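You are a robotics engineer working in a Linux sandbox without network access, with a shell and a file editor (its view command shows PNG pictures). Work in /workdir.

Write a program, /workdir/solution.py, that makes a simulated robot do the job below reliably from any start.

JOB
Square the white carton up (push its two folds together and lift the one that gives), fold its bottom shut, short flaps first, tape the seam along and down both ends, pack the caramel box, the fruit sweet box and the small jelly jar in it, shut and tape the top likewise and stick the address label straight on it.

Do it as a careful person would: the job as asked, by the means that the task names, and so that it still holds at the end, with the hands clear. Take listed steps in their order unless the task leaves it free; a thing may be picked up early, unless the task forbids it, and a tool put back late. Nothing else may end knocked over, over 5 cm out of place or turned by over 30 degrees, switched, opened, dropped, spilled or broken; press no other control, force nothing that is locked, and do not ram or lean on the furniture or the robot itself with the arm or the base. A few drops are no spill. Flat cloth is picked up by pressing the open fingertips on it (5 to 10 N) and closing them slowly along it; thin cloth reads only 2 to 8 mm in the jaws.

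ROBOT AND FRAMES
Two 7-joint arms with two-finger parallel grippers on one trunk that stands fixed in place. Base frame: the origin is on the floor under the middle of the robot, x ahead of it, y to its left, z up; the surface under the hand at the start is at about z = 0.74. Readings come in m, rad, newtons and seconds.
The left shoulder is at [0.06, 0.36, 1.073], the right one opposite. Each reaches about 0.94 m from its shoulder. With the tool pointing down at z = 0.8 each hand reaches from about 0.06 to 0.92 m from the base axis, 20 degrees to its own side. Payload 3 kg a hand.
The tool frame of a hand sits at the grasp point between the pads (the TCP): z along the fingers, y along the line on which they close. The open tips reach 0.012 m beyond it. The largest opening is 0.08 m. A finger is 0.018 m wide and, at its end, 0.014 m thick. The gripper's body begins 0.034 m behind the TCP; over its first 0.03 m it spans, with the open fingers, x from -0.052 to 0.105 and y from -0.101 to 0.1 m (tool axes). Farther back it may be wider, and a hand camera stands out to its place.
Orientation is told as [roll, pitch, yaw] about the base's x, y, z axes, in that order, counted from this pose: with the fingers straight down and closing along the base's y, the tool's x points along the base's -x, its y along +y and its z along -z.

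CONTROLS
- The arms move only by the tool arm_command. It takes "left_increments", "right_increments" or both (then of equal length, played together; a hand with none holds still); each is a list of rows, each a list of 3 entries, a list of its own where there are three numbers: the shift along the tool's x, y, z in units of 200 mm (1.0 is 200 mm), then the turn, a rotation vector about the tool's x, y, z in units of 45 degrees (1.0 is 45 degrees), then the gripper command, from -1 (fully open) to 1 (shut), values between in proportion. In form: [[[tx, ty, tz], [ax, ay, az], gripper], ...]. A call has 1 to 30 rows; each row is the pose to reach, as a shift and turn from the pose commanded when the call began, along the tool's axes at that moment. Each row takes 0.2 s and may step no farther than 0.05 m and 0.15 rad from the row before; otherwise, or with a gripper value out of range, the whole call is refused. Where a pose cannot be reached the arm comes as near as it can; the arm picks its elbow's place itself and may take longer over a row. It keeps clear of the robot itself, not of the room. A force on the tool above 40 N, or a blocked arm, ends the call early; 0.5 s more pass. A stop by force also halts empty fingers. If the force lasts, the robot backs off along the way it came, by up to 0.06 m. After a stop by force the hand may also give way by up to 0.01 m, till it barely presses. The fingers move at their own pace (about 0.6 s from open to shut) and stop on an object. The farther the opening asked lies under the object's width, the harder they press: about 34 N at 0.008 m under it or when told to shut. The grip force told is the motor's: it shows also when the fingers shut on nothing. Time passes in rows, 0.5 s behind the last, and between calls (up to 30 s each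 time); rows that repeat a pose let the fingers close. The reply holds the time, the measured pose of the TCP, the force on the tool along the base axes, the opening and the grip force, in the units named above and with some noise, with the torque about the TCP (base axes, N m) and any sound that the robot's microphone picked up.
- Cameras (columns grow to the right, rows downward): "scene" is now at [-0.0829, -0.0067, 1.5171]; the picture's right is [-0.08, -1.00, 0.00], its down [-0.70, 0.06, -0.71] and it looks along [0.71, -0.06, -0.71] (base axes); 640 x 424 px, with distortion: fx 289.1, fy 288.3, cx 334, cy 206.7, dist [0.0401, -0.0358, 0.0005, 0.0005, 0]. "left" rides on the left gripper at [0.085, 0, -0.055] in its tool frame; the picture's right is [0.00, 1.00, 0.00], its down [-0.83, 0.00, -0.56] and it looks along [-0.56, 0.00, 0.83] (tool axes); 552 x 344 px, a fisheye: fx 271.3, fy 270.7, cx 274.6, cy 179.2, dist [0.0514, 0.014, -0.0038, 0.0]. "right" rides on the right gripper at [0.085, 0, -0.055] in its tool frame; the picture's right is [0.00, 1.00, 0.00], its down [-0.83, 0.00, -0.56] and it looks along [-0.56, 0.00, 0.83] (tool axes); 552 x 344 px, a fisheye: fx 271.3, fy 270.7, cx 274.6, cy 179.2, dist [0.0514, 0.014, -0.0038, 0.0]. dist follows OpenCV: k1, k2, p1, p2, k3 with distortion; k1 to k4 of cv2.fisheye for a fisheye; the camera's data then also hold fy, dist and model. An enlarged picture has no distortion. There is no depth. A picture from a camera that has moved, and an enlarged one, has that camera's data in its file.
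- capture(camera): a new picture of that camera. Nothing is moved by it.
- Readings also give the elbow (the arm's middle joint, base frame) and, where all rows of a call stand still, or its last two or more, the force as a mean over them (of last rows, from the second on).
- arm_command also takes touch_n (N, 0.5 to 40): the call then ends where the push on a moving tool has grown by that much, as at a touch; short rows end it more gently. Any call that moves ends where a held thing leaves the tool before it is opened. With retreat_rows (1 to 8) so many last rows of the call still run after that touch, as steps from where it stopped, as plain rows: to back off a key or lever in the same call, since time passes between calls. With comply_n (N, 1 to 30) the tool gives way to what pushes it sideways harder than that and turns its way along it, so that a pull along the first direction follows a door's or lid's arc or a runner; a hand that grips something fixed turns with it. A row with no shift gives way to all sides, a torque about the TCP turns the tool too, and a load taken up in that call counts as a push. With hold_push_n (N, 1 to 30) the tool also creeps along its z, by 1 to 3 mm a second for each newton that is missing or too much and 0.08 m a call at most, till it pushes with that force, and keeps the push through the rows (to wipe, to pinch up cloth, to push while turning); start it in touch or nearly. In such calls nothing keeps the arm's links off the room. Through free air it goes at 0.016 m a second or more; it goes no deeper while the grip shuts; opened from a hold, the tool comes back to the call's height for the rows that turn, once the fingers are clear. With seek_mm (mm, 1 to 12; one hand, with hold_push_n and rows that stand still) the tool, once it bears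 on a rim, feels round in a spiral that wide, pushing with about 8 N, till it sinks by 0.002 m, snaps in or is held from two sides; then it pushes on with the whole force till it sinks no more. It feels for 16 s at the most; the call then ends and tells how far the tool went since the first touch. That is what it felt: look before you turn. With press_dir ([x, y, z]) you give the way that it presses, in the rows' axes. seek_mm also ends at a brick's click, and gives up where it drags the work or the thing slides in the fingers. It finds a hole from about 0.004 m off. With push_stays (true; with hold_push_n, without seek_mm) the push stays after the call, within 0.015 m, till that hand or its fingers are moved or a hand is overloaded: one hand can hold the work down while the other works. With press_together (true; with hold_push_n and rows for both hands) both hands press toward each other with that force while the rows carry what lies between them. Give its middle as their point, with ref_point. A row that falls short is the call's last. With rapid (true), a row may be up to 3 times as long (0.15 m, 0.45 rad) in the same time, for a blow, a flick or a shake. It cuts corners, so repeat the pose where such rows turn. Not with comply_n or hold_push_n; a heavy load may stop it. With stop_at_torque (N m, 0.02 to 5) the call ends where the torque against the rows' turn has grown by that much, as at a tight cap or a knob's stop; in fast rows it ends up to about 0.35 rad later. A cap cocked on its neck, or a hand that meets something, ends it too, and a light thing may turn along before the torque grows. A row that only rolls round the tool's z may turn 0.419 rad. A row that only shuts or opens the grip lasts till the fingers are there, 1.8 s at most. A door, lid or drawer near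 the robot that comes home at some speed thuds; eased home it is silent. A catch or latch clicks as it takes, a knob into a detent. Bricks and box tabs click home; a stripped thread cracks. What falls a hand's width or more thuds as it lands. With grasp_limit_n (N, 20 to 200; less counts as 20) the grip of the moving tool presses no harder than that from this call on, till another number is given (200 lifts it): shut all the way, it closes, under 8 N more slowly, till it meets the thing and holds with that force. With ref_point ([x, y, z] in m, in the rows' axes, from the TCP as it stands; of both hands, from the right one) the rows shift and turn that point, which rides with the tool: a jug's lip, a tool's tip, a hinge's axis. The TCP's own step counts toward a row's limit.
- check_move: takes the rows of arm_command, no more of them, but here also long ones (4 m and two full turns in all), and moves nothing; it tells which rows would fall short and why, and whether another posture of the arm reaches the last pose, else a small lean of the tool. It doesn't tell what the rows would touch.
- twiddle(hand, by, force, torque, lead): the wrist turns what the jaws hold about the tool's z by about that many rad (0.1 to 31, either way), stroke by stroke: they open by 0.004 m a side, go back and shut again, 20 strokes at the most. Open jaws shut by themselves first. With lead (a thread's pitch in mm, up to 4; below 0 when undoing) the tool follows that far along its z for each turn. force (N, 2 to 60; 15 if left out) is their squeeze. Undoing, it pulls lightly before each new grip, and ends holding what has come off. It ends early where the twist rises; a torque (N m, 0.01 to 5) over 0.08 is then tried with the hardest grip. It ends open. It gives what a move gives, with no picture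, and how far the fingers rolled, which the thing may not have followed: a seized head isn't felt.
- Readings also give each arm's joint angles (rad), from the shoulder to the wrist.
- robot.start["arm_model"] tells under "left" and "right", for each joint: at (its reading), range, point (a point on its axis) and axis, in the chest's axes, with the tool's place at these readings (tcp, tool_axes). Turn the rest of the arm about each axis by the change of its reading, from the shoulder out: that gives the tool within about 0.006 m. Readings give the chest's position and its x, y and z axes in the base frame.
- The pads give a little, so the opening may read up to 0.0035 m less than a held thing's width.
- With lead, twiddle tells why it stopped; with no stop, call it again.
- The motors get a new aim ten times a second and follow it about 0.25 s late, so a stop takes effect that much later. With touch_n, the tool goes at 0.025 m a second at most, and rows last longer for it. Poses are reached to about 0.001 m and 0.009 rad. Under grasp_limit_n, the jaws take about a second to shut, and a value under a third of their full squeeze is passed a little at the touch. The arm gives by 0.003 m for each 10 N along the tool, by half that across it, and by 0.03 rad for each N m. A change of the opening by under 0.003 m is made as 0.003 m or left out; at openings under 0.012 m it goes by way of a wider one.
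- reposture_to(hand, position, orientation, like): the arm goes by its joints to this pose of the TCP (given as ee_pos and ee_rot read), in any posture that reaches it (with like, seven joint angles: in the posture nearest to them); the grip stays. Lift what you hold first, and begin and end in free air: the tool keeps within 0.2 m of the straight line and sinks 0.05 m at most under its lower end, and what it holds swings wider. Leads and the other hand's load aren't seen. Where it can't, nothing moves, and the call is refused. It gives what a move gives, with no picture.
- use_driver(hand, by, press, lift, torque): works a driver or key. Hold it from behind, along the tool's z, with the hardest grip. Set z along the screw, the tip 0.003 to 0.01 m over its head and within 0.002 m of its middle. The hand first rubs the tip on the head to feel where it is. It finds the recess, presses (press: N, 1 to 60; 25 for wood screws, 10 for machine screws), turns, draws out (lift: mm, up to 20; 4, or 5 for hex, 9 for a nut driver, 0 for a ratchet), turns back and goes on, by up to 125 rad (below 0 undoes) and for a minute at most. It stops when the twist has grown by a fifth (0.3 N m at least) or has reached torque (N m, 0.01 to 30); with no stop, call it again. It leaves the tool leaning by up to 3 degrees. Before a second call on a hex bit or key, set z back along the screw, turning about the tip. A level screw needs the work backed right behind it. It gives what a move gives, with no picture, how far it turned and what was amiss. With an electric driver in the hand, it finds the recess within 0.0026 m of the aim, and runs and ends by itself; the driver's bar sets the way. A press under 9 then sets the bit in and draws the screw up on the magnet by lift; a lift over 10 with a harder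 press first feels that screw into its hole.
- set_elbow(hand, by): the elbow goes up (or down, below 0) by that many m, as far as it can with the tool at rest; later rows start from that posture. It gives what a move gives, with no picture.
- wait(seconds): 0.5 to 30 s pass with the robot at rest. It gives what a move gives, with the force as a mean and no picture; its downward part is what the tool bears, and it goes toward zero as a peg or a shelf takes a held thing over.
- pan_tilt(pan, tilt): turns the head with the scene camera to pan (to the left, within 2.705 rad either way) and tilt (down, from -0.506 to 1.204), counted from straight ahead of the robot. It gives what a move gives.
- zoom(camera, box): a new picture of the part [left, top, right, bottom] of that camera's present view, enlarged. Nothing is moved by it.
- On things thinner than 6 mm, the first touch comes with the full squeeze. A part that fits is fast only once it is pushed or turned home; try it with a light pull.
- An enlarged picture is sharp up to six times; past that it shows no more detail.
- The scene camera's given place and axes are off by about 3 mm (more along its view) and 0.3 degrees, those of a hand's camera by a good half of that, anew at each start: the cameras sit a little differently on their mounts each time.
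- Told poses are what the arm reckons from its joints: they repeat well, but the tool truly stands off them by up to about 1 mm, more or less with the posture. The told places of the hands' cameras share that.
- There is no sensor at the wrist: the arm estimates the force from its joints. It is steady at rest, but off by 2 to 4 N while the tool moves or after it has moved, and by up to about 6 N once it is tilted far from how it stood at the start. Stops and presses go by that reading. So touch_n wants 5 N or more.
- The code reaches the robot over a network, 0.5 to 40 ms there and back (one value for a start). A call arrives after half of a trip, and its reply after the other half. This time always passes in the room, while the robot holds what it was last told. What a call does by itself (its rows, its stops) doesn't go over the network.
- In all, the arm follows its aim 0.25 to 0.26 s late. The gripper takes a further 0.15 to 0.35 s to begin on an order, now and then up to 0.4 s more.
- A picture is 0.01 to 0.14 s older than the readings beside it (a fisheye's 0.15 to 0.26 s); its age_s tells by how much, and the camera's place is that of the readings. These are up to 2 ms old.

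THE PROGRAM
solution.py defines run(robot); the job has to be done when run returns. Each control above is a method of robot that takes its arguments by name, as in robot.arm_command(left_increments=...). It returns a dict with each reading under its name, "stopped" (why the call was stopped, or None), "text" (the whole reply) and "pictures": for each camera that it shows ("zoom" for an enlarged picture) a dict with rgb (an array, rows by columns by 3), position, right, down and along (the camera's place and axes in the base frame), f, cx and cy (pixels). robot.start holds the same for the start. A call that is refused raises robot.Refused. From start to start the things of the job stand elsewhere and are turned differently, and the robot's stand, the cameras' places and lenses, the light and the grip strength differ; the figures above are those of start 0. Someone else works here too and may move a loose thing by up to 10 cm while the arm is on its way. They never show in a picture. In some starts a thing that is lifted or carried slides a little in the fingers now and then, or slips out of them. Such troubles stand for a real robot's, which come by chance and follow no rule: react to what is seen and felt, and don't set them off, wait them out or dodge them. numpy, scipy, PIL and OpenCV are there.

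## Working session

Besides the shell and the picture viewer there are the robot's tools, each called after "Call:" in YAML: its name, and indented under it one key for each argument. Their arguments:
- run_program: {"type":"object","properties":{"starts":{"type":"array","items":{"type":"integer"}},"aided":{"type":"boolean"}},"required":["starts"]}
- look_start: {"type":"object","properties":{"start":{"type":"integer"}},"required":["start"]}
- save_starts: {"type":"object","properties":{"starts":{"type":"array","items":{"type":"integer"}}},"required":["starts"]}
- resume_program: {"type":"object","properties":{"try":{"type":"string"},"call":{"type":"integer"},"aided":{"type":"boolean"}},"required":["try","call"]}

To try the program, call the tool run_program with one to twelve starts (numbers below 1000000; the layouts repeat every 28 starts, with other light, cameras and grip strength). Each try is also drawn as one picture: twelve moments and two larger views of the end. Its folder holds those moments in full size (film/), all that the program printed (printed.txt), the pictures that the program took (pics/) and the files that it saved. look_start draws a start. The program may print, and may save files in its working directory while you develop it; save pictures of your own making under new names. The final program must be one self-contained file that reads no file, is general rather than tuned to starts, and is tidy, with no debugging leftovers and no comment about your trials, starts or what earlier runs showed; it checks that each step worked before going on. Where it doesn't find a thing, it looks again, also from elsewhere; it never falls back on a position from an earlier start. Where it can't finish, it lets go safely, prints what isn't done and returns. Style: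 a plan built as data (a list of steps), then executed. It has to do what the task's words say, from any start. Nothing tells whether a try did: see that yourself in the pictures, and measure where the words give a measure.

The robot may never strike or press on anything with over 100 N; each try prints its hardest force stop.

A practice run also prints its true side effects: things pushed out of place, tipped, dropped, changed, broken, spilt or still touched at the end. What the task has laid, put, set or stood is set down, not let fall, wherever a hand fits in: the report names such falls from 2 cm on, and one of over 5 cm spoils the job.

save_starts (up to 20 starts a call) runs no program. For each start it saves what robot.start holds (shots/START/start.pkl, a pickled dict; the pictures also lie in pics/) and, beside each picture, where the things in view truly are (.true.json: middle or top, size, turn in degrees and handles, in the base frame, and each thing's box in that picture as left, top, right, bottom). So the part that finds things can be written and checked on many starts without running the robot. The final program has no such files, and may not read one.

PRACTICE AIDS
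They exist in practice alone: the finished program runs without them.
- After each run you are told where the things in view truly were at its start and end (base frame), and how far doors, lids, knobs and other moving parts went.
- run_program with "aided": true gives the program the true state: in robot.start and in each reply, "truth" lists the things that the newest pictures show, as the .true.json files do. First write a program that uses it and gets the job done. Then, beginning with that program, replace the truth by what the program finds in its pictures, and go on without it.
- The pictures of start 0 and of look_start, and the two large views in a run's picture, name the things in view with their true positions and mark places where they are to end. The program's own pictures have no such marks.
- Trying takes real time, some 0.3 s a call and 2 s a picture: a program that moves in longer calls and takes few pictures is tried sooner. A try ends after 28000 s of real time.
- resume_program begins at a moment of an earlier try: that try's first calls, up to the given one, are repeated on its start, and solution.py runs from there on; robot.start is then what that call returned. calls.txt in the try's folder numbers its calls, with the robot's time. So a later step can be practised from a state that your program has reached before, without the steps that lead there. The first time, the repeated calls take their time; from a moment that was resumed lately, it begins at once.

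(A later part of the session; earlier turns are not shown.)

```bash
cd /workdir && cat src/f_job.py src/h_plan.py dev/dbg.py
```

```text
# ---------------------------------------------------------------- finding and handling things

BOTTOM_UP, UPRIGHT = 2 * HIGH + FLAP + CARD / 2, 2 * HIGH + CARD    # heights of the carton

# What can be carried: its width in the jaws, the grip that it bears, the turn after which it looks the same, balls that cover it.
Load = namedtuple('Load', 'width force period balls')
LOADS = {name: Load(width - 0.002, 20, 30 if name == JAR else 180,
                    [(x, 0, height / 2 + 0.008, width / 2 + 0.006) for x in np.linspace(-1, 1, 3) * (length - width) / 2])
         for name, (length, width, height) in GOODS.items()}
LOADS['tape gun'] = Load(0.022, 200, 360, GUN_BALLS)


def carried(balls, grip):
    return [(*grip.inverse().at(*ball[:3]), ball[3]) for ball in balls]


class Job:
    """What is known of the things on the table, and the ways of finding and handling them."""

    def __init__(self, robot):
        self.rig = Rig(robot)
        self.places = {}
        self.carton = None
        self.held = {}
        self.layout = None
        self.bench = None
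        self.pinch = None
        self.tries = 0

    def note(self, name, place):
        self.places[name] = vec(*place)
        self.rig.room[name] = placed(THINGS[name].blocks, laid(*place))

    def note_tube(self, x, y, yaw, angle):
        self.places['tube'] = vec(x, y, yaw, angle)
        self.rig.room['carton'] = placed([block((-0.135, 0.13 + 2 * WIDE * max(0, cos(angle))), (-0.14, 0.14), (0, 0.18))], laid(x, y, yaw))

    def note_carton(self, **changes):
        self.carton = self.carton.changed(**changes)
        self.rig.room['carton'] = self.carton.blocks()

    def find(self, name, views, area, sure=0.45):
        """Looks for a thing within an area of these views; tells whether it is there."""
        thing = THINGS[name]
        others = [box for n in THINGS if n not in (name, 'table') for box in self.rig.room.get(n, [])]
        place, score, view = max(((*spot(view, thing.outline, area, thing.yaws, thing.cell, others), view) for view in views),
                                 key=lambda found: found[1])
        place, share = fit([view], lambda *at: thing.outline.moved(laid(*at)), place, vec(0.01, 0.01, 5))
        self.log('find', name, place, score, share)
        if score < sure or share < 0.4:
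            return False
        self.note(name, place)
        return True

    def log(self, *words):
        pass

    def search(self, *names):
        """Looks for things all over the table: with the head first, then with the hands."""
        rig = self.rig
        rig.park(*HANDS)
        whole = rig.view('scene')
        if 'table' not in self.places and not self.find('table', [whole], Box((0.88, 0, 0), np.eye(3), (0.2, 0.4, 0)), 0.3):
            raise Failed('the table is not to be seen')
        table = laid(*self.places['table'])
        for name in names:
            rig.room.pop(name, None)

        def vantages():
            yield [whole] + [rig.view('scene', [table.at(*p) for p in oblong(0.33, 0.45, 0, -0.07, y)]) for y in (0.25, -0.25)]
            for y in (0.45, 0.15, -0.15, -0.45):
                yield self.look_at(table.at(-0.15, y, 0), [HANDS[y < 0]])

        for views in vantages():
            names = [name for name in names if not self.find(name, views, Box(
                table.at(0.1 if name == 'leaflet' else -0.1, 0, 0), table.R, (0.16 if name == 'leaflet' else 0.28, 0.68, 0)))]
            if not names:
                return
        raise Failed('the %s is not to be seen' % names[0])

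    def look_at(self, target, hands):
        """Views of the target from above, by those of the hands that get there, or else by the head."""
        rig, cameras = self.rig, []
        for hand in sorted(hands, key=lambda hand: norm(rig.pose(hand).p - target)):
            outs = [turn(Z, -SIDE[hand] * a) @ X for a in (140, 110, 170, 80)]
            with suppress(Unreachable):
                rig.approach(hand, [[Pose(target + out * 0.139 + Z * 0.277, axes(-Z, out), 0.08)] for out in outs], dislike=0.15)
                cameras.append(hand)
        return [rig.view(camera) for camera in sorted(cameras) or ['scene']]

    def reach_for(self, hand, name, paths, dislike=0.0):
        """Takes the hand to a thing and looks at it from there, till it lies as expected; gives the path that was chosen."""
        for _ in range(4):
            expected = self.places[name]
            index = self.rig.approach(hand, paths(laid(*expected)), [name], dislike)
            if not self.find(name, [self.rig.view(hand)], Box((*expected[:2], 0), np.eye(3), (0.13, 0.13, 0))):
                self.search(name)
                continue
            swing = wrap(self.places[name][2] - expected[2], 180) * (name != JAR)
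            self.note(name, (*self.places[name][:2], expected[2] + swing))
            if norm(self.places[name][:2] - expected[:2]) < 0.025 and abs(swing) < 8:
                return index, paths(laid(*self.places[name]))[index]
        raise Failed('the %s does not stay where it is' % name)

    def measure(self, views, place, doubt):
        """The carton's place near this one according to the views, and the share of its outline that they show there."""
        values, share = fit(views, self.carton.panels, [*place, 0, 0, 0, 0, 0], vec(doubt, doubt, 400 * doubt, 4, 4, 4, 4, 4), 0.008 + 0.8 * doubt)
        self.log('sight' if doubt > 0.01 else 'confirm', values, share)
        return values[:3], share * (abs(values[3]) < 8)

    def sight(self, hands=HANDS):
        """Measures where the standing carton is, and pushes it back if it has left the place chosen for it."""
        rig = self.rig
        for tried in range(5):
            views = self.look_at(self.carton.at(0, 0, -0.03), hands)
            place, share = self.measure(views, self.carton.place, 0.02)
            if share < 0.75:
                place, share = max((place, share), self.measure(views, hunt(views[0], self.carton.panels, place), 0.02), key=lambda found: found[1])
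            if share < 0.52:
                rig.park(*HANDS)
                self.note_carton(place=hunt(rig.view('scene'), self.carton.panels, self.carton.place))
                continue
            self.note_carton(place=place)
            if norm((place - self.bench) / (1, 1, 250)) < 0.025 + 0.005 * tried or not self.push_carton():
                return views
        raise Failed('the carton does not stand as it should')

    def push_carton(self):
        """Pushes the standing carton toward its place, away from the table's edge first; tells whether a hand could do so."""
        rig, pushed = self.rig, False
        u, w, _ = laid(*self.bench).R.T
        ahead = [(along * ((laid(*self.bench).p - self.carton.pose.p) @ along), along, axis) for along, axis in ((u, X), (w, Y))]
        for shift, along, axis in sorted(ahead, key=lambda option: -option[0][0]):
            goal = vec(*(self.carton.pose.p + shift)[:2], self.bench[2])
            if norm((goal - self.carton.place) / (1, 1, 250)) > 0.012:
                paths = push_paths(self.carton, goal, -np.sign(shift @ along) * axis)
                with suppress(Failed):
                    hand, index = rig.approach_either(paths, ['carton', 'pushed'])
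                    *push, away = paths[index]
                    rig.move(hand, *push, step=0.005, touch_n=12)
                    self.log('pushed', hand, shift)
                    rig.move(hand, rig.pose(hand) + (away.p - push[-1].p))
                    self.note_carton(place=goal)
                    pushed = True
        return pushed

    def confirm(self, views):
        """Makes sure from these views that the carton still stands where it was measured, and gives its place in them."""
        place, share = self.measure(views, self.carton.place, 0.005)
        if share < 0.4 or norm(place[:2] - self.carton.place[:2]) > 0.012:
            raise Failed('the carton has moved')
        return place

    def close_in(self, paths):
        """Takes both hands to the carton; gives the path that each of them is to follow."""
        self.sight()
        chosen = self.rig.approach_both(paths(self.carton), ['carton'])
        self.confirm([self.rig.view(camera) for camera in (*HANDS, 'scene')])
        return chosen

    def lower(self, hand, goal, beyond=0.0, force=8):
        """Lowers the hand to the goal or till it touches; tells how far above the goal it ended."""
        rig = self.rig
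        if rig.pose(hand).p[2] < goal.p[2] + 0.012 or not rig.move(hand, goal + Z * 0.01, step=0.005, touch_n=12):
            rig.move(hand, goal - Z * beyond, step=0.0013, touch_n=force)
        return rig.pose(hand).p[2] - goal.p[2]

    def rise(self, hand, by):
        self.rig.move(hand, self.rig.pose(hand) + Z * by)

    def drag(self, hand, path, force):
        """Presses the fingertips on a thing and slides it along over the table."""
        rig, (_, start, end, away) = self.rig, path
        rig.move(hand, start + Z * 0.015)
        self.lower(hand, start, 0.012, 6)
        rig.press(hand, [rig.pose(hand)] * 4, -Z, force)
        rig.press(hand, [start, *between([start, end], 0.006, 0.03)], -Z, force)
        rig.move(hand, away)

    def slide(self, hand, name, goal, point, force):
        """Drags a thing by this point of it till it lies at the goal."""
        for tried in range(5):
            _, path = self.reach_for(hand, name, lambda pose: drag_paths(pose, laid(*goal), point), 0.02)
            if norm(path[2].p - path[1].p) < 0.008 + 0.002 * tried and abs(wrap(self.places[name][2] - goal[2])) < 3 + tried:
                return
            self.drag(hand, path, force)
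            self.note(name, goal)
        raise Failed('the %s does not slide along' % name)

    def take(self, hand, name, grips, dislike=0.0, skews=(0,)):
        """Picks a thing up with one of these grips; jaws that come down askew turn it as they shut."""
        rig, (width, force, period, balls) = self.rig, LOADS[name]
        choices = [(grip, grip.turned(turn(Z, spin + skew), 0).jaws(0.08 if skew else grip.opening))
                   for skew in skews for grip in grips for spin in range(0, 360, period)]
        for _ in range(4):
            index, (over, grip) = self.reach_for(hand, name, lambda pose: [[above(pose @ g), pose @ g] for _, g in choices], dislike)
            rig.move(hand, over, between([over, grip], 0.011)[4])
            if self.lower(hand, grip) < 0.004:
                rig.jaws(hand, 0, grasp_limit_n=force)
                if abs(rig.width(hand) - width) < 0.007:
                    lost = rig.move(hand, grip.jaws(0) + Z * 0.01, over.jaws(0), step=0.01)
                    if not lost and abs(rig.width(hand) - width) < 0.007:
                        del rig.room[name]
                        return self.hold(hand, name, choices[index][0])
            rig.jaws(hand, grip.opening)
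            rig.move(hand, over)
        raise Failed('the %s cannot be gripped' % name)

    def hold(self, hand, name, grip):
        self.held[hand] = name, grip
        self.rig.load[hand] = carried(LOADS[name].balls, grip)

    def check_hold(self, hand):
        name, _ = self.held[hand]
        if abs(self.rig.width(hand) - LOADS[name].width) > 0.01:
            self.let_go(hand, 0.08)
            self.search(name)
            raise Failed('the %s has slipped out of the hand' % name)

    def back_off(self):
        """Lifts the hands clear of whatever they are near, takes them aside, and looks for what they have lost."""
        rig = self.rig
        hands = sorted(HANDS, key=lambda hand: -rig.pose(hand).p[2])
        for hand, _ in product(hands, range(6)):
            with suppress(Failed):
                if rig.clearance(hand, rig.joints(hand)[None], ['arm'])[0] < 0.02:
                    rig.move(hand, rig.pose(hand) + Z * 0.05, step=0.005, touch_n=15)
        for hand in hands * 2:
            with suppress(Failed):
                rig.park(hand)
        for hand in list(self.held):
            with suppress(Failed):
                self.check_hold(hand)

    def give_up(self):
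        """Sets down what the hands hold, each thing where it was taken from."""
        for hand, (name, _) in list(self.held.items()):
            with suppress(Failed):
                self.put(hand, [self.places[name] + Z * spin for spin in range(0, 360, 90)])
        self.back_off()

    def let_go(self, hand, opening):
        self.rig.jaws(hand, opening)
        self.rig.load[hand] = []
        del self.held[hand]

    def put(self, hand, places, droop=0.0):
        """Sets what the hand holds, which may hang lower by so much, down at one of these places on the table."""
        name, grip = self.held[hand]
        paths = [[above(goal) + Z * droop, goal + Z * 0.012] for place in places for goal in [laid(*place) @ grip.jaws(0)]]
        index = self.rig.approach(hand, paths, dislike=0.02)
        over, near = paths[index]
        self.check_hold(hand)
        self.rig.move(hand, near + Z * 0.003, step=0.005, touch_n=15)
        self.lower(hand, near - Z * 0.012, 0.001)
        self.let_go(hand, grip.opening)
        self.note(name, places[index])
        self.rig.move(hand, over.jaws(grip.opening))


def above(grip):
    """Where a hand waits before it goes to this grip."""
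    return grip + unit(Z - grip.R[:, 2]) * 0.1


# ---------------------------------------------------------------- the plan
# Each step: what it is, how it is done, and how many steps to go back if it fails.

Step = namedtuple('Step', 'what action back arguments', defaults=(0, ()))
PLAN = [
    Step('look the table over', survey),
    Step('choose where to work', plan_places, 1),
    Step('set the goods aside', clear_goods),
    Step('set the tape gun aside', park_gun),
    Step('slide the flat carton between the hands', slide_carton),
    Step('open the carton', open_carton, 1),
    Step('square the carton', square_carton, 2),
    Step('stand the carton bottom up', stand_carton_up, 1),
    Step('fold the short bottom flaps', fold_short_flaps),
    Step('fold the long bottom flaps', fold_long_flaps, 1),
    Step('take the tape gun', take_gun),
    Step('tape the bottom', tape_seam, 1),
    Step('put the tape gun down', put_gun),
    Step('check the bottom tape', check_tape, 3),
    Step('turn the carton upright', flip_carton),
    Step('pack the caramel box', pack, 0, [CARAMEL]),
    Step('pack the fruit sweet box', pack, 0, [FRUIT]),
    Step('pack the jelly jar', pack, 0, [JAR]),
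    Step('fold the short top flaps', fold_short_flaps),
    Step('fold the long top flaps', fold_long_flaps, 1),
    Step('take the tape gun again', take_gun),
    Step('tape the top', tape_seam, 1),
    Step('put the tape gun down again', put_gun),
    Step('check the top tape', check_tape, 3),
    Step('slide the parcel aside', shift_parcel),
    Step('fetch the tape gun', fetch_gun),
    Step('slide the tape gun back', return_gun),
    Step('take the label', take_label),
    Step('stick the label on', stick_label),
    Step('press the label down', press_label),
]
TRIES = 4


def run(robot):
    job, at, failures = Job(robot), 0, [0] * len(PLAN)
    while at < len(PLAN):
        step, job.tries = PLAN[at], max(failures[at:])
        try:
            step.action(job, *step.arguments)
            at += 1
        except (Failed, robot.Refused) as why:
            print('Could not %s: %s.' % (step.what, why))
            failures[at] += 1
            job.back_off()
            if failures[at] == TRIES:
                job.give_up()
                print('Not done: %s.' % '; '.join(step.what for step in PLAN[at:]))
                return
            at -= step.back
# ---- dev helpers
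import time as _time, os as _os, pickle as _pk, base64 as _b64, traceback as _tb, zlib as _zl
np.set_printoptions(suppress=True, linewidth=250, precision=4)
_TRIES = 3
def truth(rep): return {t['name']: t for t in rep.get('truth', [])}
def ang(T):
    return ' '.join('%s=%.0f' % (''.join(w[0] for w in t['name'].split()[2:4]), t['now']) for t in sorted(T.values(), key=lambda t: t['name'].split()[::-1]) if 'now' in t and 'flap' in t['name'] and abs(t['now']) > 1.5 and abs(t['now'] - 90.3) > 0.6)
def ctrue(T):
    th = 90.0
    for n, f in (('left wall', 0), ('right wall', 0), ('back wall', 1)):
        if 'white carton ' + n in T: th = T['white carton ' + n]['now']; th = 180 - th if f else th
    e = vec(cos(th), 0, sin(th)); nr = vec(sin(th), 0, -cos(th))
    mid = {'front': -e * 0.085 - Z * 0.00175, 'back': e * 0.085 + Z * 0.00175, 'right': X * 0.12 + nr * 0.00175, 'left': -X * 0.12 - nr * 0.00175}
    M, P = [], []
    for n, t in T.items():
        wd = n.split()
        if n == 'white carton': M.append(mid['front']); P.append(t['centre'])
        elif wd[-1] == 'wall':
            M.append(mid[wd[2]]); P.append(t['centre'])
            M.append({'right': X * 0.12 - e * 0.085, 'back': X * 0.12 + e * 0.085, 'left': -X * 0.12 + e * 0.085}[wd[2]]); P.append(t['pivot'])
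        elif wd[-1] == 'flap':
            M.append(mid[wd[2]] + Y * (0.0495 if wd[2] in ('left', 'right') else 0.053) * (1 if wd[3] == 'top' else -1)); P.append(t['pivot'])
    if len(M) < 4: return None
    M, P = np.array(M), np.array(P)
    R = Rotation.align_vectors(P - P.mean(0), M - M.mean(0))[0].as_matrix()
    return P.mean(0) - R @ M.mean(0), R, th
_NAMES = {'tape gun': 'red tape gun', 'label': 'address label', 'jelly jar': 'small jelly jar'}
def true_place(T, n):
    if n in ('flat carton', 'tube'):
        c = ctrue(T)
        return None if c is None else vec(*(c[0] - c[1] @ vec(cos(c[2]), 0, sin(c[2])) * 0.085)[:2], heading(c[1][:, 0]))
    if n == 'sight':
        c = ctrue(T); return None if c is None else vec(*c[0][:2], heading(c[1][:, 0]))
    t = T.get(_NAMES.get(n, n))
    return None if t is None or n == 'leaflet' else vec(*t['centre'][:2], t['yaw'] + (90 if n == 'label' else 0))
def perr(x, t, n=''):
    return '' if t is None else 'ERR %.0f,%.0f/%.1f' % (*(1000 * (x[:2] - t[:2])), 0 if 'jar' in n else wrap(x[2] - t[2], 180))
class Spy:
    def __init__(s, r, n=0): s.r = r; s.start = r.start; s.Refused = r.Refused; s.T = truth(r.start); s.now = dict(s.T); s.n = n; s.pics = []; s.last = r.start; s.tag = ''; s.inhand = {}; s.rest = {}; s.job = namedtuple('J', 'held')({})
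    def watch(s):
        for n in ('caramel box', 'fruit sweet box', 'small jelly jar', 'red tape gun', 'address label', 'white carton', 'label feeder'):
            t = s.now.get(n)
            if t is None: continue
            hand = [h for h, (m, _) in s.job.held.items() if _NAMES.get(m, m) == n]
            if hand:
                R = Rotation.from_euler('xyz', s.last[hand[0] + '_ee_rot']).as_matrix() @ DOWN
                loc = 1000 * (np.array(t['centre']) - s.last[hand[0] + '_ee_pos']) @ R
                if n in s.inhand and norm(loc - s.inhand[n]) > (6 if 'tape the' in s.tag else 3): print('  !SLIP #%d' % s.n, n, s.inhand[n].round(), loc.round(), t['yaw'], t.get('tilt')); s.inhand[n] = loc
                s.inhand.setdefault(n, loc); s.rest.pop(n, None)
            else:
                s.inhand.pop(n, None)
                busy = (n == 'white carton' and 'carton' in s.tag) or ('label' in n and 'label' in s.tag)
                if n in s.rest and norm(s.rest[n] - t['centre']) > 0.02 and not busy and abs(t['centre'][2] - s.rest[n][2] - 0.1) > 0.03: print('  !MOVED #%d' % s.n, n, s.rest[n], t['centre'], t['yaw'], t.get('tilt'))
                s.rest[n] = np.array(t['centre'])
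    def closest(s):
        q = [np.array(s.last[h + '_joint angles']) for h in HANDS]
        (a, ra), (b, rb) = (body(h, x[None], finger_balls(s.last[h + '_grip_width'])) for h, x in zip(HANDS, q))
        d = norm(a[0][:, None] - b[0][None]) - ra[:, None] - rb
        return [(*map(int, np.unravel_index(k, d.shape)), round(1000 * d.flat[k])) for k in np.argsort(d, None)[:3]], q[0].round(3).tolist(), q[1].round(3).tolist()
    def __getattr__(s, n):
        def f(**kw):
            try: rep = getattr(s.r, n)(**kw)
            except s.r.Refused as e: print('  REFUSED', n, str(e)[:200]); raise
            s.n += 1
            if truth(rep): s.now = truth(rep)
            if truth(rep) and 'left_ee_pos' in rep: s.last = rep
            if truth(rep): s.watch()
            s.T.update(s.now)
            if 'time' in rep and 'left_joint angles' in rep: s.last = rep
            if n in ('capture', 'zoom'):
                p = dict(list(rep['pictures'].values())[0]); p['rgb'] = cv2.imencode('.jpg', np.asarray(p['rgb'])[..., ::-1], [1, 97, 7, 0x111111])[1]
                s.pics.append(dict(pic=p, cam=kw['camera'], n=s.n, tag=s.tag, T=dict(s.T), q=[s.last[h + '_joint angles'] for h in HANDS], op=[s.last[h + '_grip_width'] for h in HANDS], rep={k: v for k, v in s.last.items() if 'ee_' in k}))
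            if rep.get('stopped') and 'as much as was asked' not in rep['stopped']: print('  STOP #%d' % s.n, rep['stopped'][:160])
            if n == 'arm_command':
                note = ' '.join(l for l in rep['text'].split('\n') if l and not any(l.startswith(k) for k in ('time', 'left_', 'right_', 'chest', 'head pan')))
                if any(k in note for k in ('short', 'reach', 'limit', 'clear', 'blocked', 'left the', 'slid', 'slip')) and not rep.get('stopped'): print('  NOTE #%d' % s.n, note[:170], s.closest())
                s.note = note
            if rep.get('sound'): print('  SOUND #%d' % s.n, rep['sound'])
            if n == 'reposture_to':
                d = np.abs(np.array(rep[kw['hand'] + '_joint angles']) - kw['like']).max()
                if d > 0.25: print('  reposture off by %.2f' % d)
            return rep
        return f
def _freeze(o):
    if isinstance(o, (Box, Pose, Carton)): return ('@', type(o).__name__, _freeze({k: v for k, v in o.__dict__.items() if k != 'at'}))
    if isinstance(o, Layout): return ('@L', list(o))
    if isinstance(o, dict): return {k: _freeze(v) for k, v in o.items()}
    if isinstance(o, (list, tuple)): return type(o)(_freeze(v) for v in o)
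    return o
def _thaw(o):
    if isinstance(o, tuple) and len(o) == 2 and isinstance(o[0], str) and o[0] == '@L': return Layout(*o[1])
    if isinstance(o, tuple) and len(o) == 3 and isinstance(o[0], str) and o[0] == '@':
        x = object.__new__(globals()[o[1]]); x.__dict__.update(_thaw(o[2]))
        if o[1] == 'Carton': x = Carton(x.place, BOTTOM_UP if x.pose.p[2] > 0.9 else UPRIGHT, x.short, x.long)
        return x
    if isinstance(o, dict): return {k: _thaw(v) for k, v in o.items()}
    if isinstance(o, (list, tuple)): return type(o)(_thaw(v) for v in o)
    return o
def _log(job, tag, *a):
    rig = job.rig; spy = rig.robot; T = spy.now
    if tag == 'find': print('  find %s %s %.2f %.2f' % (a[0], np.round(a[1], 3), a[2], a[3]), perr(a[1], true_place(spy.T, a[0]), a[0])); return
    if tag == 'bench': return
    c = ctrue(T); C = job.carton.pose.R if job.carton else np.eye(3)
    out = [' #%d' % spy.n, tag, *[np.round(x, 4) if isinstance(x, (float, np.ndarray)) else x for x in a]]
    if tag in ('sight', 'tube', 'confirm'): out = out[:2] + [a[0][:2].round(3), a[0][2:].round(1), '%.2f' % a[1], perr(a[0], true_place(T, tag.replace('confirm', 'sight')))]
    else: out += ['F', (rig.force('left') @ C).round(0), (rig.force('right') @ C).round(0)]
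    if c is not None: out += [ang(T), 'th=%.1f c=%s yaw=%.1f tilt=%.1f' % (c[2], c[0].round(3), heading(c[1][:, 0]), np.degrees(np.arccos(min(1, np.abs(c[1][2]).max()))))]
    print(' '.join(' '.join(map(str, out)).split()))
Job.log = _log
Rig.force = lambda s, h: np.array(s.reading[h + '_ft_force'])
def _gunlog(job):
    rig = job.rig; g = rig.pose('right') @ GUN_GRIP.inverse(); T = rig.robot.now
    out = 'rol %s w=%.1f' % ((1000 * (job.carton.pose.inverse().at(*g.at(*GUN_ROLLER)))).round(0), 1000 * rig.width('right'))
    out += ' G=%.0f' % rig.reading['right_grasp_force']
    out += ' M=%.2f' % (rig.reading['right_torque'] @ job.carton.w)
    if 'red tape gun' in T: out += ' off %s' % (1000 * (g.inverse().at(*T['red tape gun']['centre']) - Z * 0.029)).round(0)
    return out
Job.gunlog = _gunlog
def _labellog(job):
    t = job.rig.robot.now.get('address label')
    return '' if t is None else '%s yaw %.0f tilt %s' % ((1000 * job.rig.pose('right').inverse().at(*t['centre'])).round(0), wrap(t['yaw'] - heading(job.rig.pose('right').R[:, 0]), 180), t.get('tilt'))
Job.labellog = _labellog
Job.goodslog = lambda job: [(n[0], *(1000 * laid(*job.carton.place).inverse().at(*t['centre'])).round().astype(int).tolist(), t.get('tilt')) for n, t in job.rig.robot.now.items() if 'box' in n or 'jar' in n]
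Job.stucklog = lambda job: [((1000 * job.carton.pose.inverse().at(*t['centre'])).round(), round(wrap(t['yaw'] - job.carton.place[2], 90), 1), t.get('tilt')) for n, t in job.rig.robot.now.items() if n == 'address label']
def _layoutlog(job):
    l = job.layout; lying = job.places['flat carton']
    return ' '.join(map(str, [(l.clear - lying).round(2) if l.aside else '', (l.flat - lying).round(2), l.bench.round(2), (l.berth - l.home)[:2].round(2), (l.parking - l.berth).round(2) if l.aside else '']))
Job.layoutlog = _layoutlog
_play = Rig.play
def _play2(rig, paths, aimed=None, **o):
    if not (aimed and o): return _play(rig, paths, aimed, **o)
    P = paths['right']; job = rig.robot.job
    for i in range(0, len(P), 30):
        r = _play(rig, {'right': P[i:i + 30]}, aimed, **o); aimed = P[i:i + 30][-1]
        job.log('rolled', (1000 * job.carton.pose.inverse().at(*(aimed @ GUN_GRIP.inverse()).at(*GUN_ROLLER))).round()[::2], '%.1f' % (Rotation.from_matrix(rig.pose('right').R @ aimed.R.T).as_rotvec(degrees=True) @ job.carton.w), job.gunlog())
        if r: return r
    return False
Rig.play = _play2
def run(robot):
    global print
    import builtins
    logf = open('log.txt', 'w')
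    def print(*a):
        line = ' '.join(map(str, a)); logf.write(line + '\n'); logf.flush()
        if _LOUD or line.split()[0] in ('FAILED', 'END', 'GAVE', 'ERROR'): builtins.print(line[:900 if _LOUD or 'ERROR' in line else 130])
    state = _thaw(_pk.loads(_zl.decompress(_b64.b64decode(_STATE)))) if _STATE else None
    spy = Spy(robot, state['n'] if state else 0); job = spy.job = Job(spy); i = 0
    if state:
        job.__dict__.update(state['job']); job.rig.__dict__.update(state['rig']); names = [p[0] for p in PLAN]; i = names.index(state['next']) if state['next'] in names else state['i']
    t0 = _time.time(); failures = [0] * len(PLAN)
    if state and job.bench is None and job.carton: job.bench = job.layout.bench
    try:
        while i < min(len(PLAN), _LAST + 1):
            job.tries = max(failures[i:]); step = PLAN[i]; spy.tag = step.what
            print('== %d %s #%d t=%.0f real %.0f' % (i, step.what, spy.n, job.rig.reading['time'], _time.time() - t0))
            try: step.action(job, *step.arguments)
            except (Failed, robot.Refused) as e:
                print('FAILED %d #%d' % (i, spy.n), e, [f.name for f in _tb.extract_tb(e.__traceback__)][2:5])
                failures[i] += 1
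                job.back_off()
                if failures[i] >= _TRIES: print('GAVE UP'); job.give_up(); break
                i -= step.back; continue
            i += 1
            st = dict(n=spy.n, t=spy.last['time'], i=i, next=PLAN[i][0] if i < len(PLAN) else None, job={k: v for k, v in job.__dict__.items() if k not in ('rig', 'failures')}, rig={k: job.rig.__dict__[k] for k in ('room', 'load', 'opening')})
            if not _os.path.exists('state%d.pkl' % i): _pk.dump(_freeze(st), open('state%d.pkl' % i, 'wb'))
        if 'extra' in globals(): extra(job)
        print('END #%d real %.0f' % (spy.n, _time.time() - t0))
    except Exception: print('ERROR', _tb.format_exc()[-700:])
    _pk.dump(spy.pics, open('pics.pkl', 'wb'))
```

```bash
cd /workdir && head -c 16000 src/g_steps.py
```

```text
# ---------------------------------------------------------------- the steps

SETTING_TIME = 20    # seconds for which a crease is held so that it springs back less
FIRM = 14    # the downward push, in N, that keeps the lying carton from sliding while it is bent


# Where the flat carton is clear of the gun, where it is opened and where it then stands;
# where the gun lay, where it can be gripped, where it waits and whether that is elsewhere; balls that fill the room for the work.
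Layout = namedtuple('Layout', 'clear flat bench home berth parking aside needed')


def footprint(place, x, y):
    """Points just over the table that fill these ranges."""
    return plane(placed([block(x, y, (0.01, 0.01))], laid(*place))[0], 0.02).reshape(-1, 3)


def survey(job):
    job.search(*list(THINGS)[1:])


def gun_blocks(place):
    return placed(THINGS['tape gun'].blocks, laid(*place))


def gun_fits(rig, place):
    """Whether the gun can lie at this place with room for the hand round its handle."""
    pose, grip = laid(*place), laid(*place) @ GUN_GRIP
    balls = np.vstack([[(*GUN_GRIP.at(*ball[:3]), ball[3] + 0.014) for ball in HAND_BALLS], GUN_BALLS])
    return ((rig.gaps(pose.all(balls), ['table', 'tape gun']) > balls[:, 3]).all()
            and (distance(rig.room['table'], pose.all(GUN_BALLS) - Z * 0.2) < -0.04).all()
            and bool(rig.imagine(['tape gun'], carried(GUN_BALLS, GUN_GRIP)).ways('right', [[above(grip), grip, grip + 0.01 * X]], ['arm', 'table'])))


def gun_berth(rig, near, reach=0.1, yaws=(0,)):
    """The nearest place at which the gun fits."""
    for shift in sorted(product(steps(-reach, reach, 0.01), steps(-reach, reach, 0.01), yaws), key=lambda shift: norm(shift / vec(1, 1, 150))):
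        if gun_fits(rig, near + shift):
            return near + shift
    raise Failed('there is no room to grip the tape gun')


def swept(rig, **ways):
    """The balls that the arms sweep low over the table along these ways."""
    balls = np.vstack([np.c_[middles.reshape(-1, 3), np.tile(radii, len(middles))]
                       for hand, way in ways.items() for middles, radii in [rig.balls(hand, way.track, way.opening)]])
    return balls[balls[:, 2] - balls[:, 3] < TABLE + 0.08]


def rehearse(rig, place):
    """How awkward the work is with the carton at this place, and the room that the arms need before it is packed."""
    gun, stages = carried(GUN_BALLS, GUN_GRIP), []
    for height in (BOTTOM_UP, UPRIGHT):
        bare, half, shut = (Carton(place, height, *flaps) for flaps in ((0, 0), (90, 0), (90, 90)))
        legs = tape_legs(shut, GUN_GRIP)
        if height == BOTTOM_UP:
            stages += [(shut, [], flip_paths(shut))]
        else:
            stages += [(bare, [], {'left': [packing_path(bare, name, BERTHS[name].grip)], 'right': [[rest('right')]]}) for name in GOODS]
        stages += [(shut, gun, {'left': [path[1:] for path in steady_paths(shut)], 'right': [sum(legs, [])]}),
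                   (shut, gun, {'left': [straddle_path(shut)], 'right': [sum(legs[:3], [])]}),
                   (half, [], long_flap_paths(half)), (bare, [], short_flap_paths(bare))]
    cost, needed = 0, []
    for carton, load, paths in stages:
        trial = rig.imagine(['tape gun'] if load else [], load, carton=carton.blocks())
        pairs = trial.pairs(paths, ['carton'])
        if not pairs:
            return np.inf, None
        cost += pairs[0].cost
        if carton.height == BOTTOM_UP:
            needed.append(swept(trial, left=pairs[0].left, right=pairs[0].right))
    return cost, np.vstack(needed)


def cheapest(options):
    return min(options, key=lambda option: option[0], default=(np.inf, None, None))


def choose_bench(rig, table, berth):
    """The best of the likely places for the standing carton: how awkward it is, the room that it needs, and the place."""
    benches = [vec(*table.at(depth - 0.373, y, 0)[:2], yaw)
               for depth, y, yaw in product((0.105, 0.125, 0.145), steps(-0.4, 0.4, 0.025), (-49, -53, -57, -61))]
    benches.sort(key=lambda place: norm((place - (0.57, 0.35 * place[0] - 0.165, -56)) / (0.08, 0.06, 8)))
    free = (place for place in benches if place[1] < min(0.12, 0.8 * place[0] - 0.37)
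            and rig.gaps(footprint(place, (-0.13, 0.13), (-0.09, 0.09)), ['table']).min() > 0.04
            and ('tape gun' not in rig.room or gun_fits(rig.imagine(carton=Carton(place - 0.015 * Y, BOTTOM_UP).blocks()), berth)))
    rated = ((*rehearse(rig, place), place) for place in islice(free, 24))
    return cheapest(islice((option for option in rated if option[0] < np.inf), 2))


def flat_area(place):
    return footprint(place, FOLDS, (-0.14, 0.14))


def flat_places(rig, table, lying):
    """Places to which the flat carton can be slid from where it lies, the nearest first."""
    places = [vec(*table.at(depth - 0.373, y, 0)[:2], lying[2])
              for depth, y in product(steps(0.11, 0.25, 0.02), steps(-0.1, 0.36, 0.015))]
    least = min(0.012, rig.gaps(flat_area(lying), ['table']).min()) - 0.004
    for place in sorted([lying, *places], key=lambda place: norm((place - lying) / (1, 1, 100))):
        if all(rig.gaps(flat_area(passed), ['table']).min() > least for passed in np.linspace(place, lying, 10)):
            yield place


def choose_flat(rig, table, lying, bench):
    """The best of the near places for opening the carton: how awkward it is, the room that it needs, and the place."""
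    def rated():
        free = (place for place in flat_places(rig, table, lying)
                if rig.hand_gap('right', opening_paths(laid(*place))['right'][0], ['table']) > 0.03)
        for place in islice(free, 0, 60, 2):
            for pair in rig.pairs(opening_paths(laid(*place)))[:1]:
                for cost, hand, way in stand_up_ways(rig, laid(*place), 90, bench)[:1]:
                    yield (pair.cost + cost + 8 * norm((place - lying) / (1, 1, 100)),
                           np.vstack([swept(rig, left=pair.left), swept(rig, **{hand: way})]), place)

    return cheapest(islice(rated(), 6))


def lay_out(job, aside):
    """The places for the work, with the gun left near its own place or set aside, and how awkward they are."""
    table, lying, home = laid(*job.places['table']), job.places['flat carton'], job.places['tape gun']
    rig = job.rig.imagine([*GOODS, 'flat carton', 'tape gun'])

    def with_gun(place):
        return rig.imagine(**{'tape gun': gun_blocks(place)})

    clear, berth = lying, gun_berth(rig, home)
    cost, needed, bench = choose_bench(rig if aside else with_gun(berth), table, berth)
    if bench is None:
        return np.inf, None
    parking = berth
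    if aside:
        work = (placed([block((-0.2, 0.28), (-0.11, 0.11), (0, 0.3))], laid(*bench))
                + placed([block((-0.3, 0.3), (-0.05, 0.5), (0, 0.02))], laid(*home)))
        parking = gun_berth(rig.imagine(work=work), berth, 0.4, (0, 40, -40, 80))
        clear = next((place for place in flat_places(with_gun(home), table, lying)
                      if distance(gun_blocks(berth), flat_area(place)).min() > 0.025), lying)
    further, more, flat = choose_flat(with_gun(parking if aside else home), table, clear, bench)
    job.log('benches', round(cost, 1), round(further, 1))
    if flat is None:
        return np.inf, None
    points = np.vstack([*map(flat_area, (lying, (lying + flat) / 2, clear, flat)), footprint(bench, (-0.24, 0.2), (-0.12, 0.12))])
    return cost + further + 2 * aside, Layout(clear, flat, bench, home, berth, parking, aside,
                                              np.vstack([needed, more, np.insert(points, 3, 0, axis=1)]))


def plan_places(job):
    options = [lay_out(job, False)]
    if options[0][0] > 16:
        options.append(lay_out(job, True))
    job.layout = cheapest(options)[1]
    if job.layout is None:
        raise Failed('there is no place where both arms can work on the carton')
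    job.log('places', job.layoutlog())


def stand_up_ways(rig, flat, angle, bench):
    """The best way of each hand that can stand the carton up, the better one first."""
    return sorted((way.cost, hand, way) for hand in HANDS
                  for way in rig.ways(hand, stand_up_paths(flat, angle, bench, hand), ['arm', 'carton'], 0.1)[:1])


def lies_free(job, name, place, margin):
    """Whether one of the goods at this place is so far from the room needed for the work."""
    needed = job.layout.needed
    return (distance(placed(goods_blocks(name), laid(*place)), needed[:, :3]) > needed[:, 3] + margin).all()


def shift_goods(job, name, suits):
    """Moves one of the goods to a free spot that suits: if possible one from which it can be packed."""
    rig, table, (length, width, _) = job.rig, laid(*job.places['table']), GOODS[name] / 2

    def remoteness(spot):
        beyond = norm(spot[:2] - (SHOULDER * FLIP['left'])[:2]) - (0.84 if name == JAR else 0.755)
        return (beyond > 0) * (1 + 10 * beyond + abs(spot[2]) / 45) + norm((spot - table.at(0 if name == JAR else -0.4, 0.8, 0))[:2])

    spots = [vec(*table.at(x, y, 0)[:2], heading(table.R[:, 0]) + yaw)
             for x, y, yaw in product(steps(-0.31, 0.1, 0.025), steps(0.1, 0.64, 0.025), (0, 45, -45, 90))]
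    spots = list(islice((spot for spot in sorted(spots, key=remoteness) if suits(spot)
                         and rig.gaps(footprint(spot, (-length, length), (-width, width)), ['table', name]).min() > 0.05), 0, 60, 5))
    job.log('spots', name, len(spots), spots[:1])
    if not spots:
        raise Failed('there is no room to set the %s aside' % name)
    if 'left' not in job.held:
        slants = product((-22, 22, 45), [0]) if name == JAR else product((0, 22, -22, 45), (0, 12, -12))
        grips = [goods_grip(name, pitch, roll, offset, play)
                 for pitch, roll in sorted(slants, key=lambda s: abs(s[0]) + 4 * abs(s[1])) for play in (0.02, 0.01)
                 for offset in ((0,) if name == JAR else (0, 0.025, -0.025))]
        job.take('left', name, grips, 0.02, (0,) if name == JAR else (0, 28, -28))
    job.put('left', [spot + (0, 0, spin) for spot in spots for spin in range(0, 360, LOADS[name].period)])


def packable(rig, name, place):
    """Whether one of the goods can be taken from this place with the grip that it is packed with."""
    grips = [laid(*(place + Z * spin)) @ BERTHS[name].grip for spin in range(0, 360, LOADS[name].period)]
    return bool(rig.ways('left', [[above(grip), grip, grip + 0.01 * X] for grip in grips], ['arm', name], 1))


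def clear_goods(job):
    """Sets aside the goods that lie in the way or could not be packed from where they lie."""
    for name in (JAR, CARAMEL, FRUIT):
        later = job.rig.imagine(['flat carton'], carton=Carton(job.layout.bench, UPRIGHT).blocks())
        if not (name in later.room and lies_free(job, name, job.places[name], 0.02) and packable(later, name, job.places[name])):
            shift_goods(job, name, lambda spot: lies_free(job, name, spot, 0.03))


def slide_carton(job, goal=None):
    if 'tube' not in job.places:
        job.rig.park('right')
        job.slide('left', 'flat carton', job.layout.flat if goal is None else goal, (0.085, 0, 0.012), 7)


def overbend(job, hand, hand_at):
    """Bends the lying carton on from square, lets the creases set, and eases it back.

    The hand runs ahead of the wall's arc, so that it drags the carton a little and cannot slide off its edge.
    """
    rig, angles = job.rig, steps(90, 134, 1.2)
    shift = rig.pose(hand).p - hand_at(90).p + 0.025 * unit(hand_at(91).p - hand_at(89).p)
    path = [hand_at(a) + shift for a in angles]
    job.log('alone')
    rig.move(hand, path[0], step=0.004)
    job.log('ahead')
    for _ in range(4):
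        if angles[rig.progress(hand, path)] < 130:
            rig.play({hand: path[rig.progress(hand, path) + 1:]}, touch_n=12)
            job.log('bent', angles[rig.progress(hand, path)], (rig.pose(hand).p - path[rig.progress(hand, path)].p)[2])
    rig.robot.wait(seconds=SETTING_TIME)
    angle = angles[rig.progress(hand, path)]
    rig.play({hand: rig.fitted(hand, [hand_at(a) + shift + Z * 0.0002 * (angle - a) for a in steps(angle, 82, 1.2)], Z)})
    job.log('eased')
    job.rise(hand, 0.03)


def raise_fold(job, flat, angle):
    """Pushes the folds together and lifts the right one, from this angle of the short walls to far past square."""
    rig, u = job.rig, flat.R[:, 0]
    rig.move_both({hand: paths[0][1] + Z * 0.002 for hand, paths in opening_paths(flat, angle).items()}, 0.005, touch_n=12)
    job.lower('left', backstop(flat, angle), 0.004, 6)
    rig.move('right', lifted_fold(flat, angle) + u * 0.012, step=0.004, touch_n=12)
    rig.move('right', lifted_fold(flat, angle) - u * 0.025, step=0.002, touch_n=8)
    flat = flat + u * ((rig.pose('left').at(-TIP_HALF, 0, TIP) - flat.p) @ u + LONG)

    def arc(first, last, size):
        return [lifted_fold(flat, max(a, angle)) for a in steps(first, last, size)]

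    def check(at, least, most):
        job.log('arc', at, (rig.pose('right').p - lifted_fold(flat, max(at, angle)).p) @ flat.R)
        if not least < (lifted_fold(flat, max(at, angle)).p - rig.pose('right').p) @ u < most:
            raise Failed('the fold does not rise')

    for first, last in ((1, FLAT), (FLAT, 4), (4, 7), (7, 18)):
        if last >= angle:
            rig.press('right', arc(first, last, (last - first) / 8), -u, 19 + 3 * job.tries)
            check(last, -0.004, 0.025)
    rig.play({'right': [pose - u * 0.003 for pose in arc(19, 45, 1.6)]}, touch_n=12)
    check(45, -0.015, 0.015)
    job.note_tube(*place_of(flat), 90)
    left = rig.pose('left')
    rig.move('left', left.turned(backstop(flat, 90).R @ left.R.T, left.at(TIP_HALF, 0, TIP)) + Z * 0.001)
    rig.play({'right': arc(46, 78, 1.6)})
    rig.press('right', arc(78, 87, 0.5), -Z, FIRM)
    job.log('arc', 87, (rig.pose('right').p - lifted_fold(flat, 87).p) @ flat.R)
    left = rig.pose('left')
    rig.move('left', *(left - u * out + Z * up for out, up in ((0.006, 0), (0.013, 0), (0.03, 0.002), (0.07, 0.1), (0.2, 0.15))))
    overbend(job, 'right', lambda a: lifted_fold(flat, a))


def open_carton(job):
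    if 'tube' in job.places:
        return
    rig = job.rig
    rig.approach_both(opening_paths(laid(*job.places['flat carton'])), ['flat carton'])
    place, share = fit([rig.view(hand) for hand in HANDS], lambda *at: THINGS['flat carton'].outline.moved(laid(*at)),
                       job.places['flat carton'], vec(0.01, 0.01, 2), 0.016)
    job.log('find', 'flat carton', place, 0, share)
    if share < 0.3:
        raise Failed('the flat carton is no longer where it was')
    del rig.room['flat carton']
    job.note_tube(*place, 45)
    raise_fold(job, laid(*place), FLAT)


def sight_tube(job):
    """Measures where the opened carton lies and how far it is open."""
    rig, guess = job.rig, job.places['tube'][:3]
    views = job.look_at(laid(*guess).at(0, 0, 0.12), HANDS)

    def best(guesses):
        return max((fit(views, lying_tube, values, vec(0.02, 0.02, 8, 10), 0.03) for values in guesses), key=lambda found: found[1])

    values, share = best([*guess, angle] for angle in (90, 75))
    if share < 0.6:
        values, share = best([values, *([*hunt(views[0], lying_tube, [*guess, angle]), angle] for angle in (90, 70, 50, 30, 15, 4))])
    job.log('tube', values, share)
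    if share < 0.4:
        raise Failed('the carton is not to be seen')
    job.note_tube(*values)
    return laid(*values[:3]), values[3]


def push_back(job, flat, by):
    """Pushes the half open carton to the right by its left fold."""
    rig, u = job.rig, flat.R[:, 0]
    start = backstop(flat, FLAT).jaws(0.08) + Z * 0.002
    path = [start + Z * 0.1, start, start + u * by, start + u * (by - 0.02) + Z * 0.1]
    rig.park('right')
    rig.approach('left', [[pose + Z * 0.004 for pose in path]], ['carton', 'pushed'])
    rig.move('left', *path, step=0.005, touch_n=12)
    job.note_tube(*place_of(flat + u * by), job.places['tube'][3])


def ben
```

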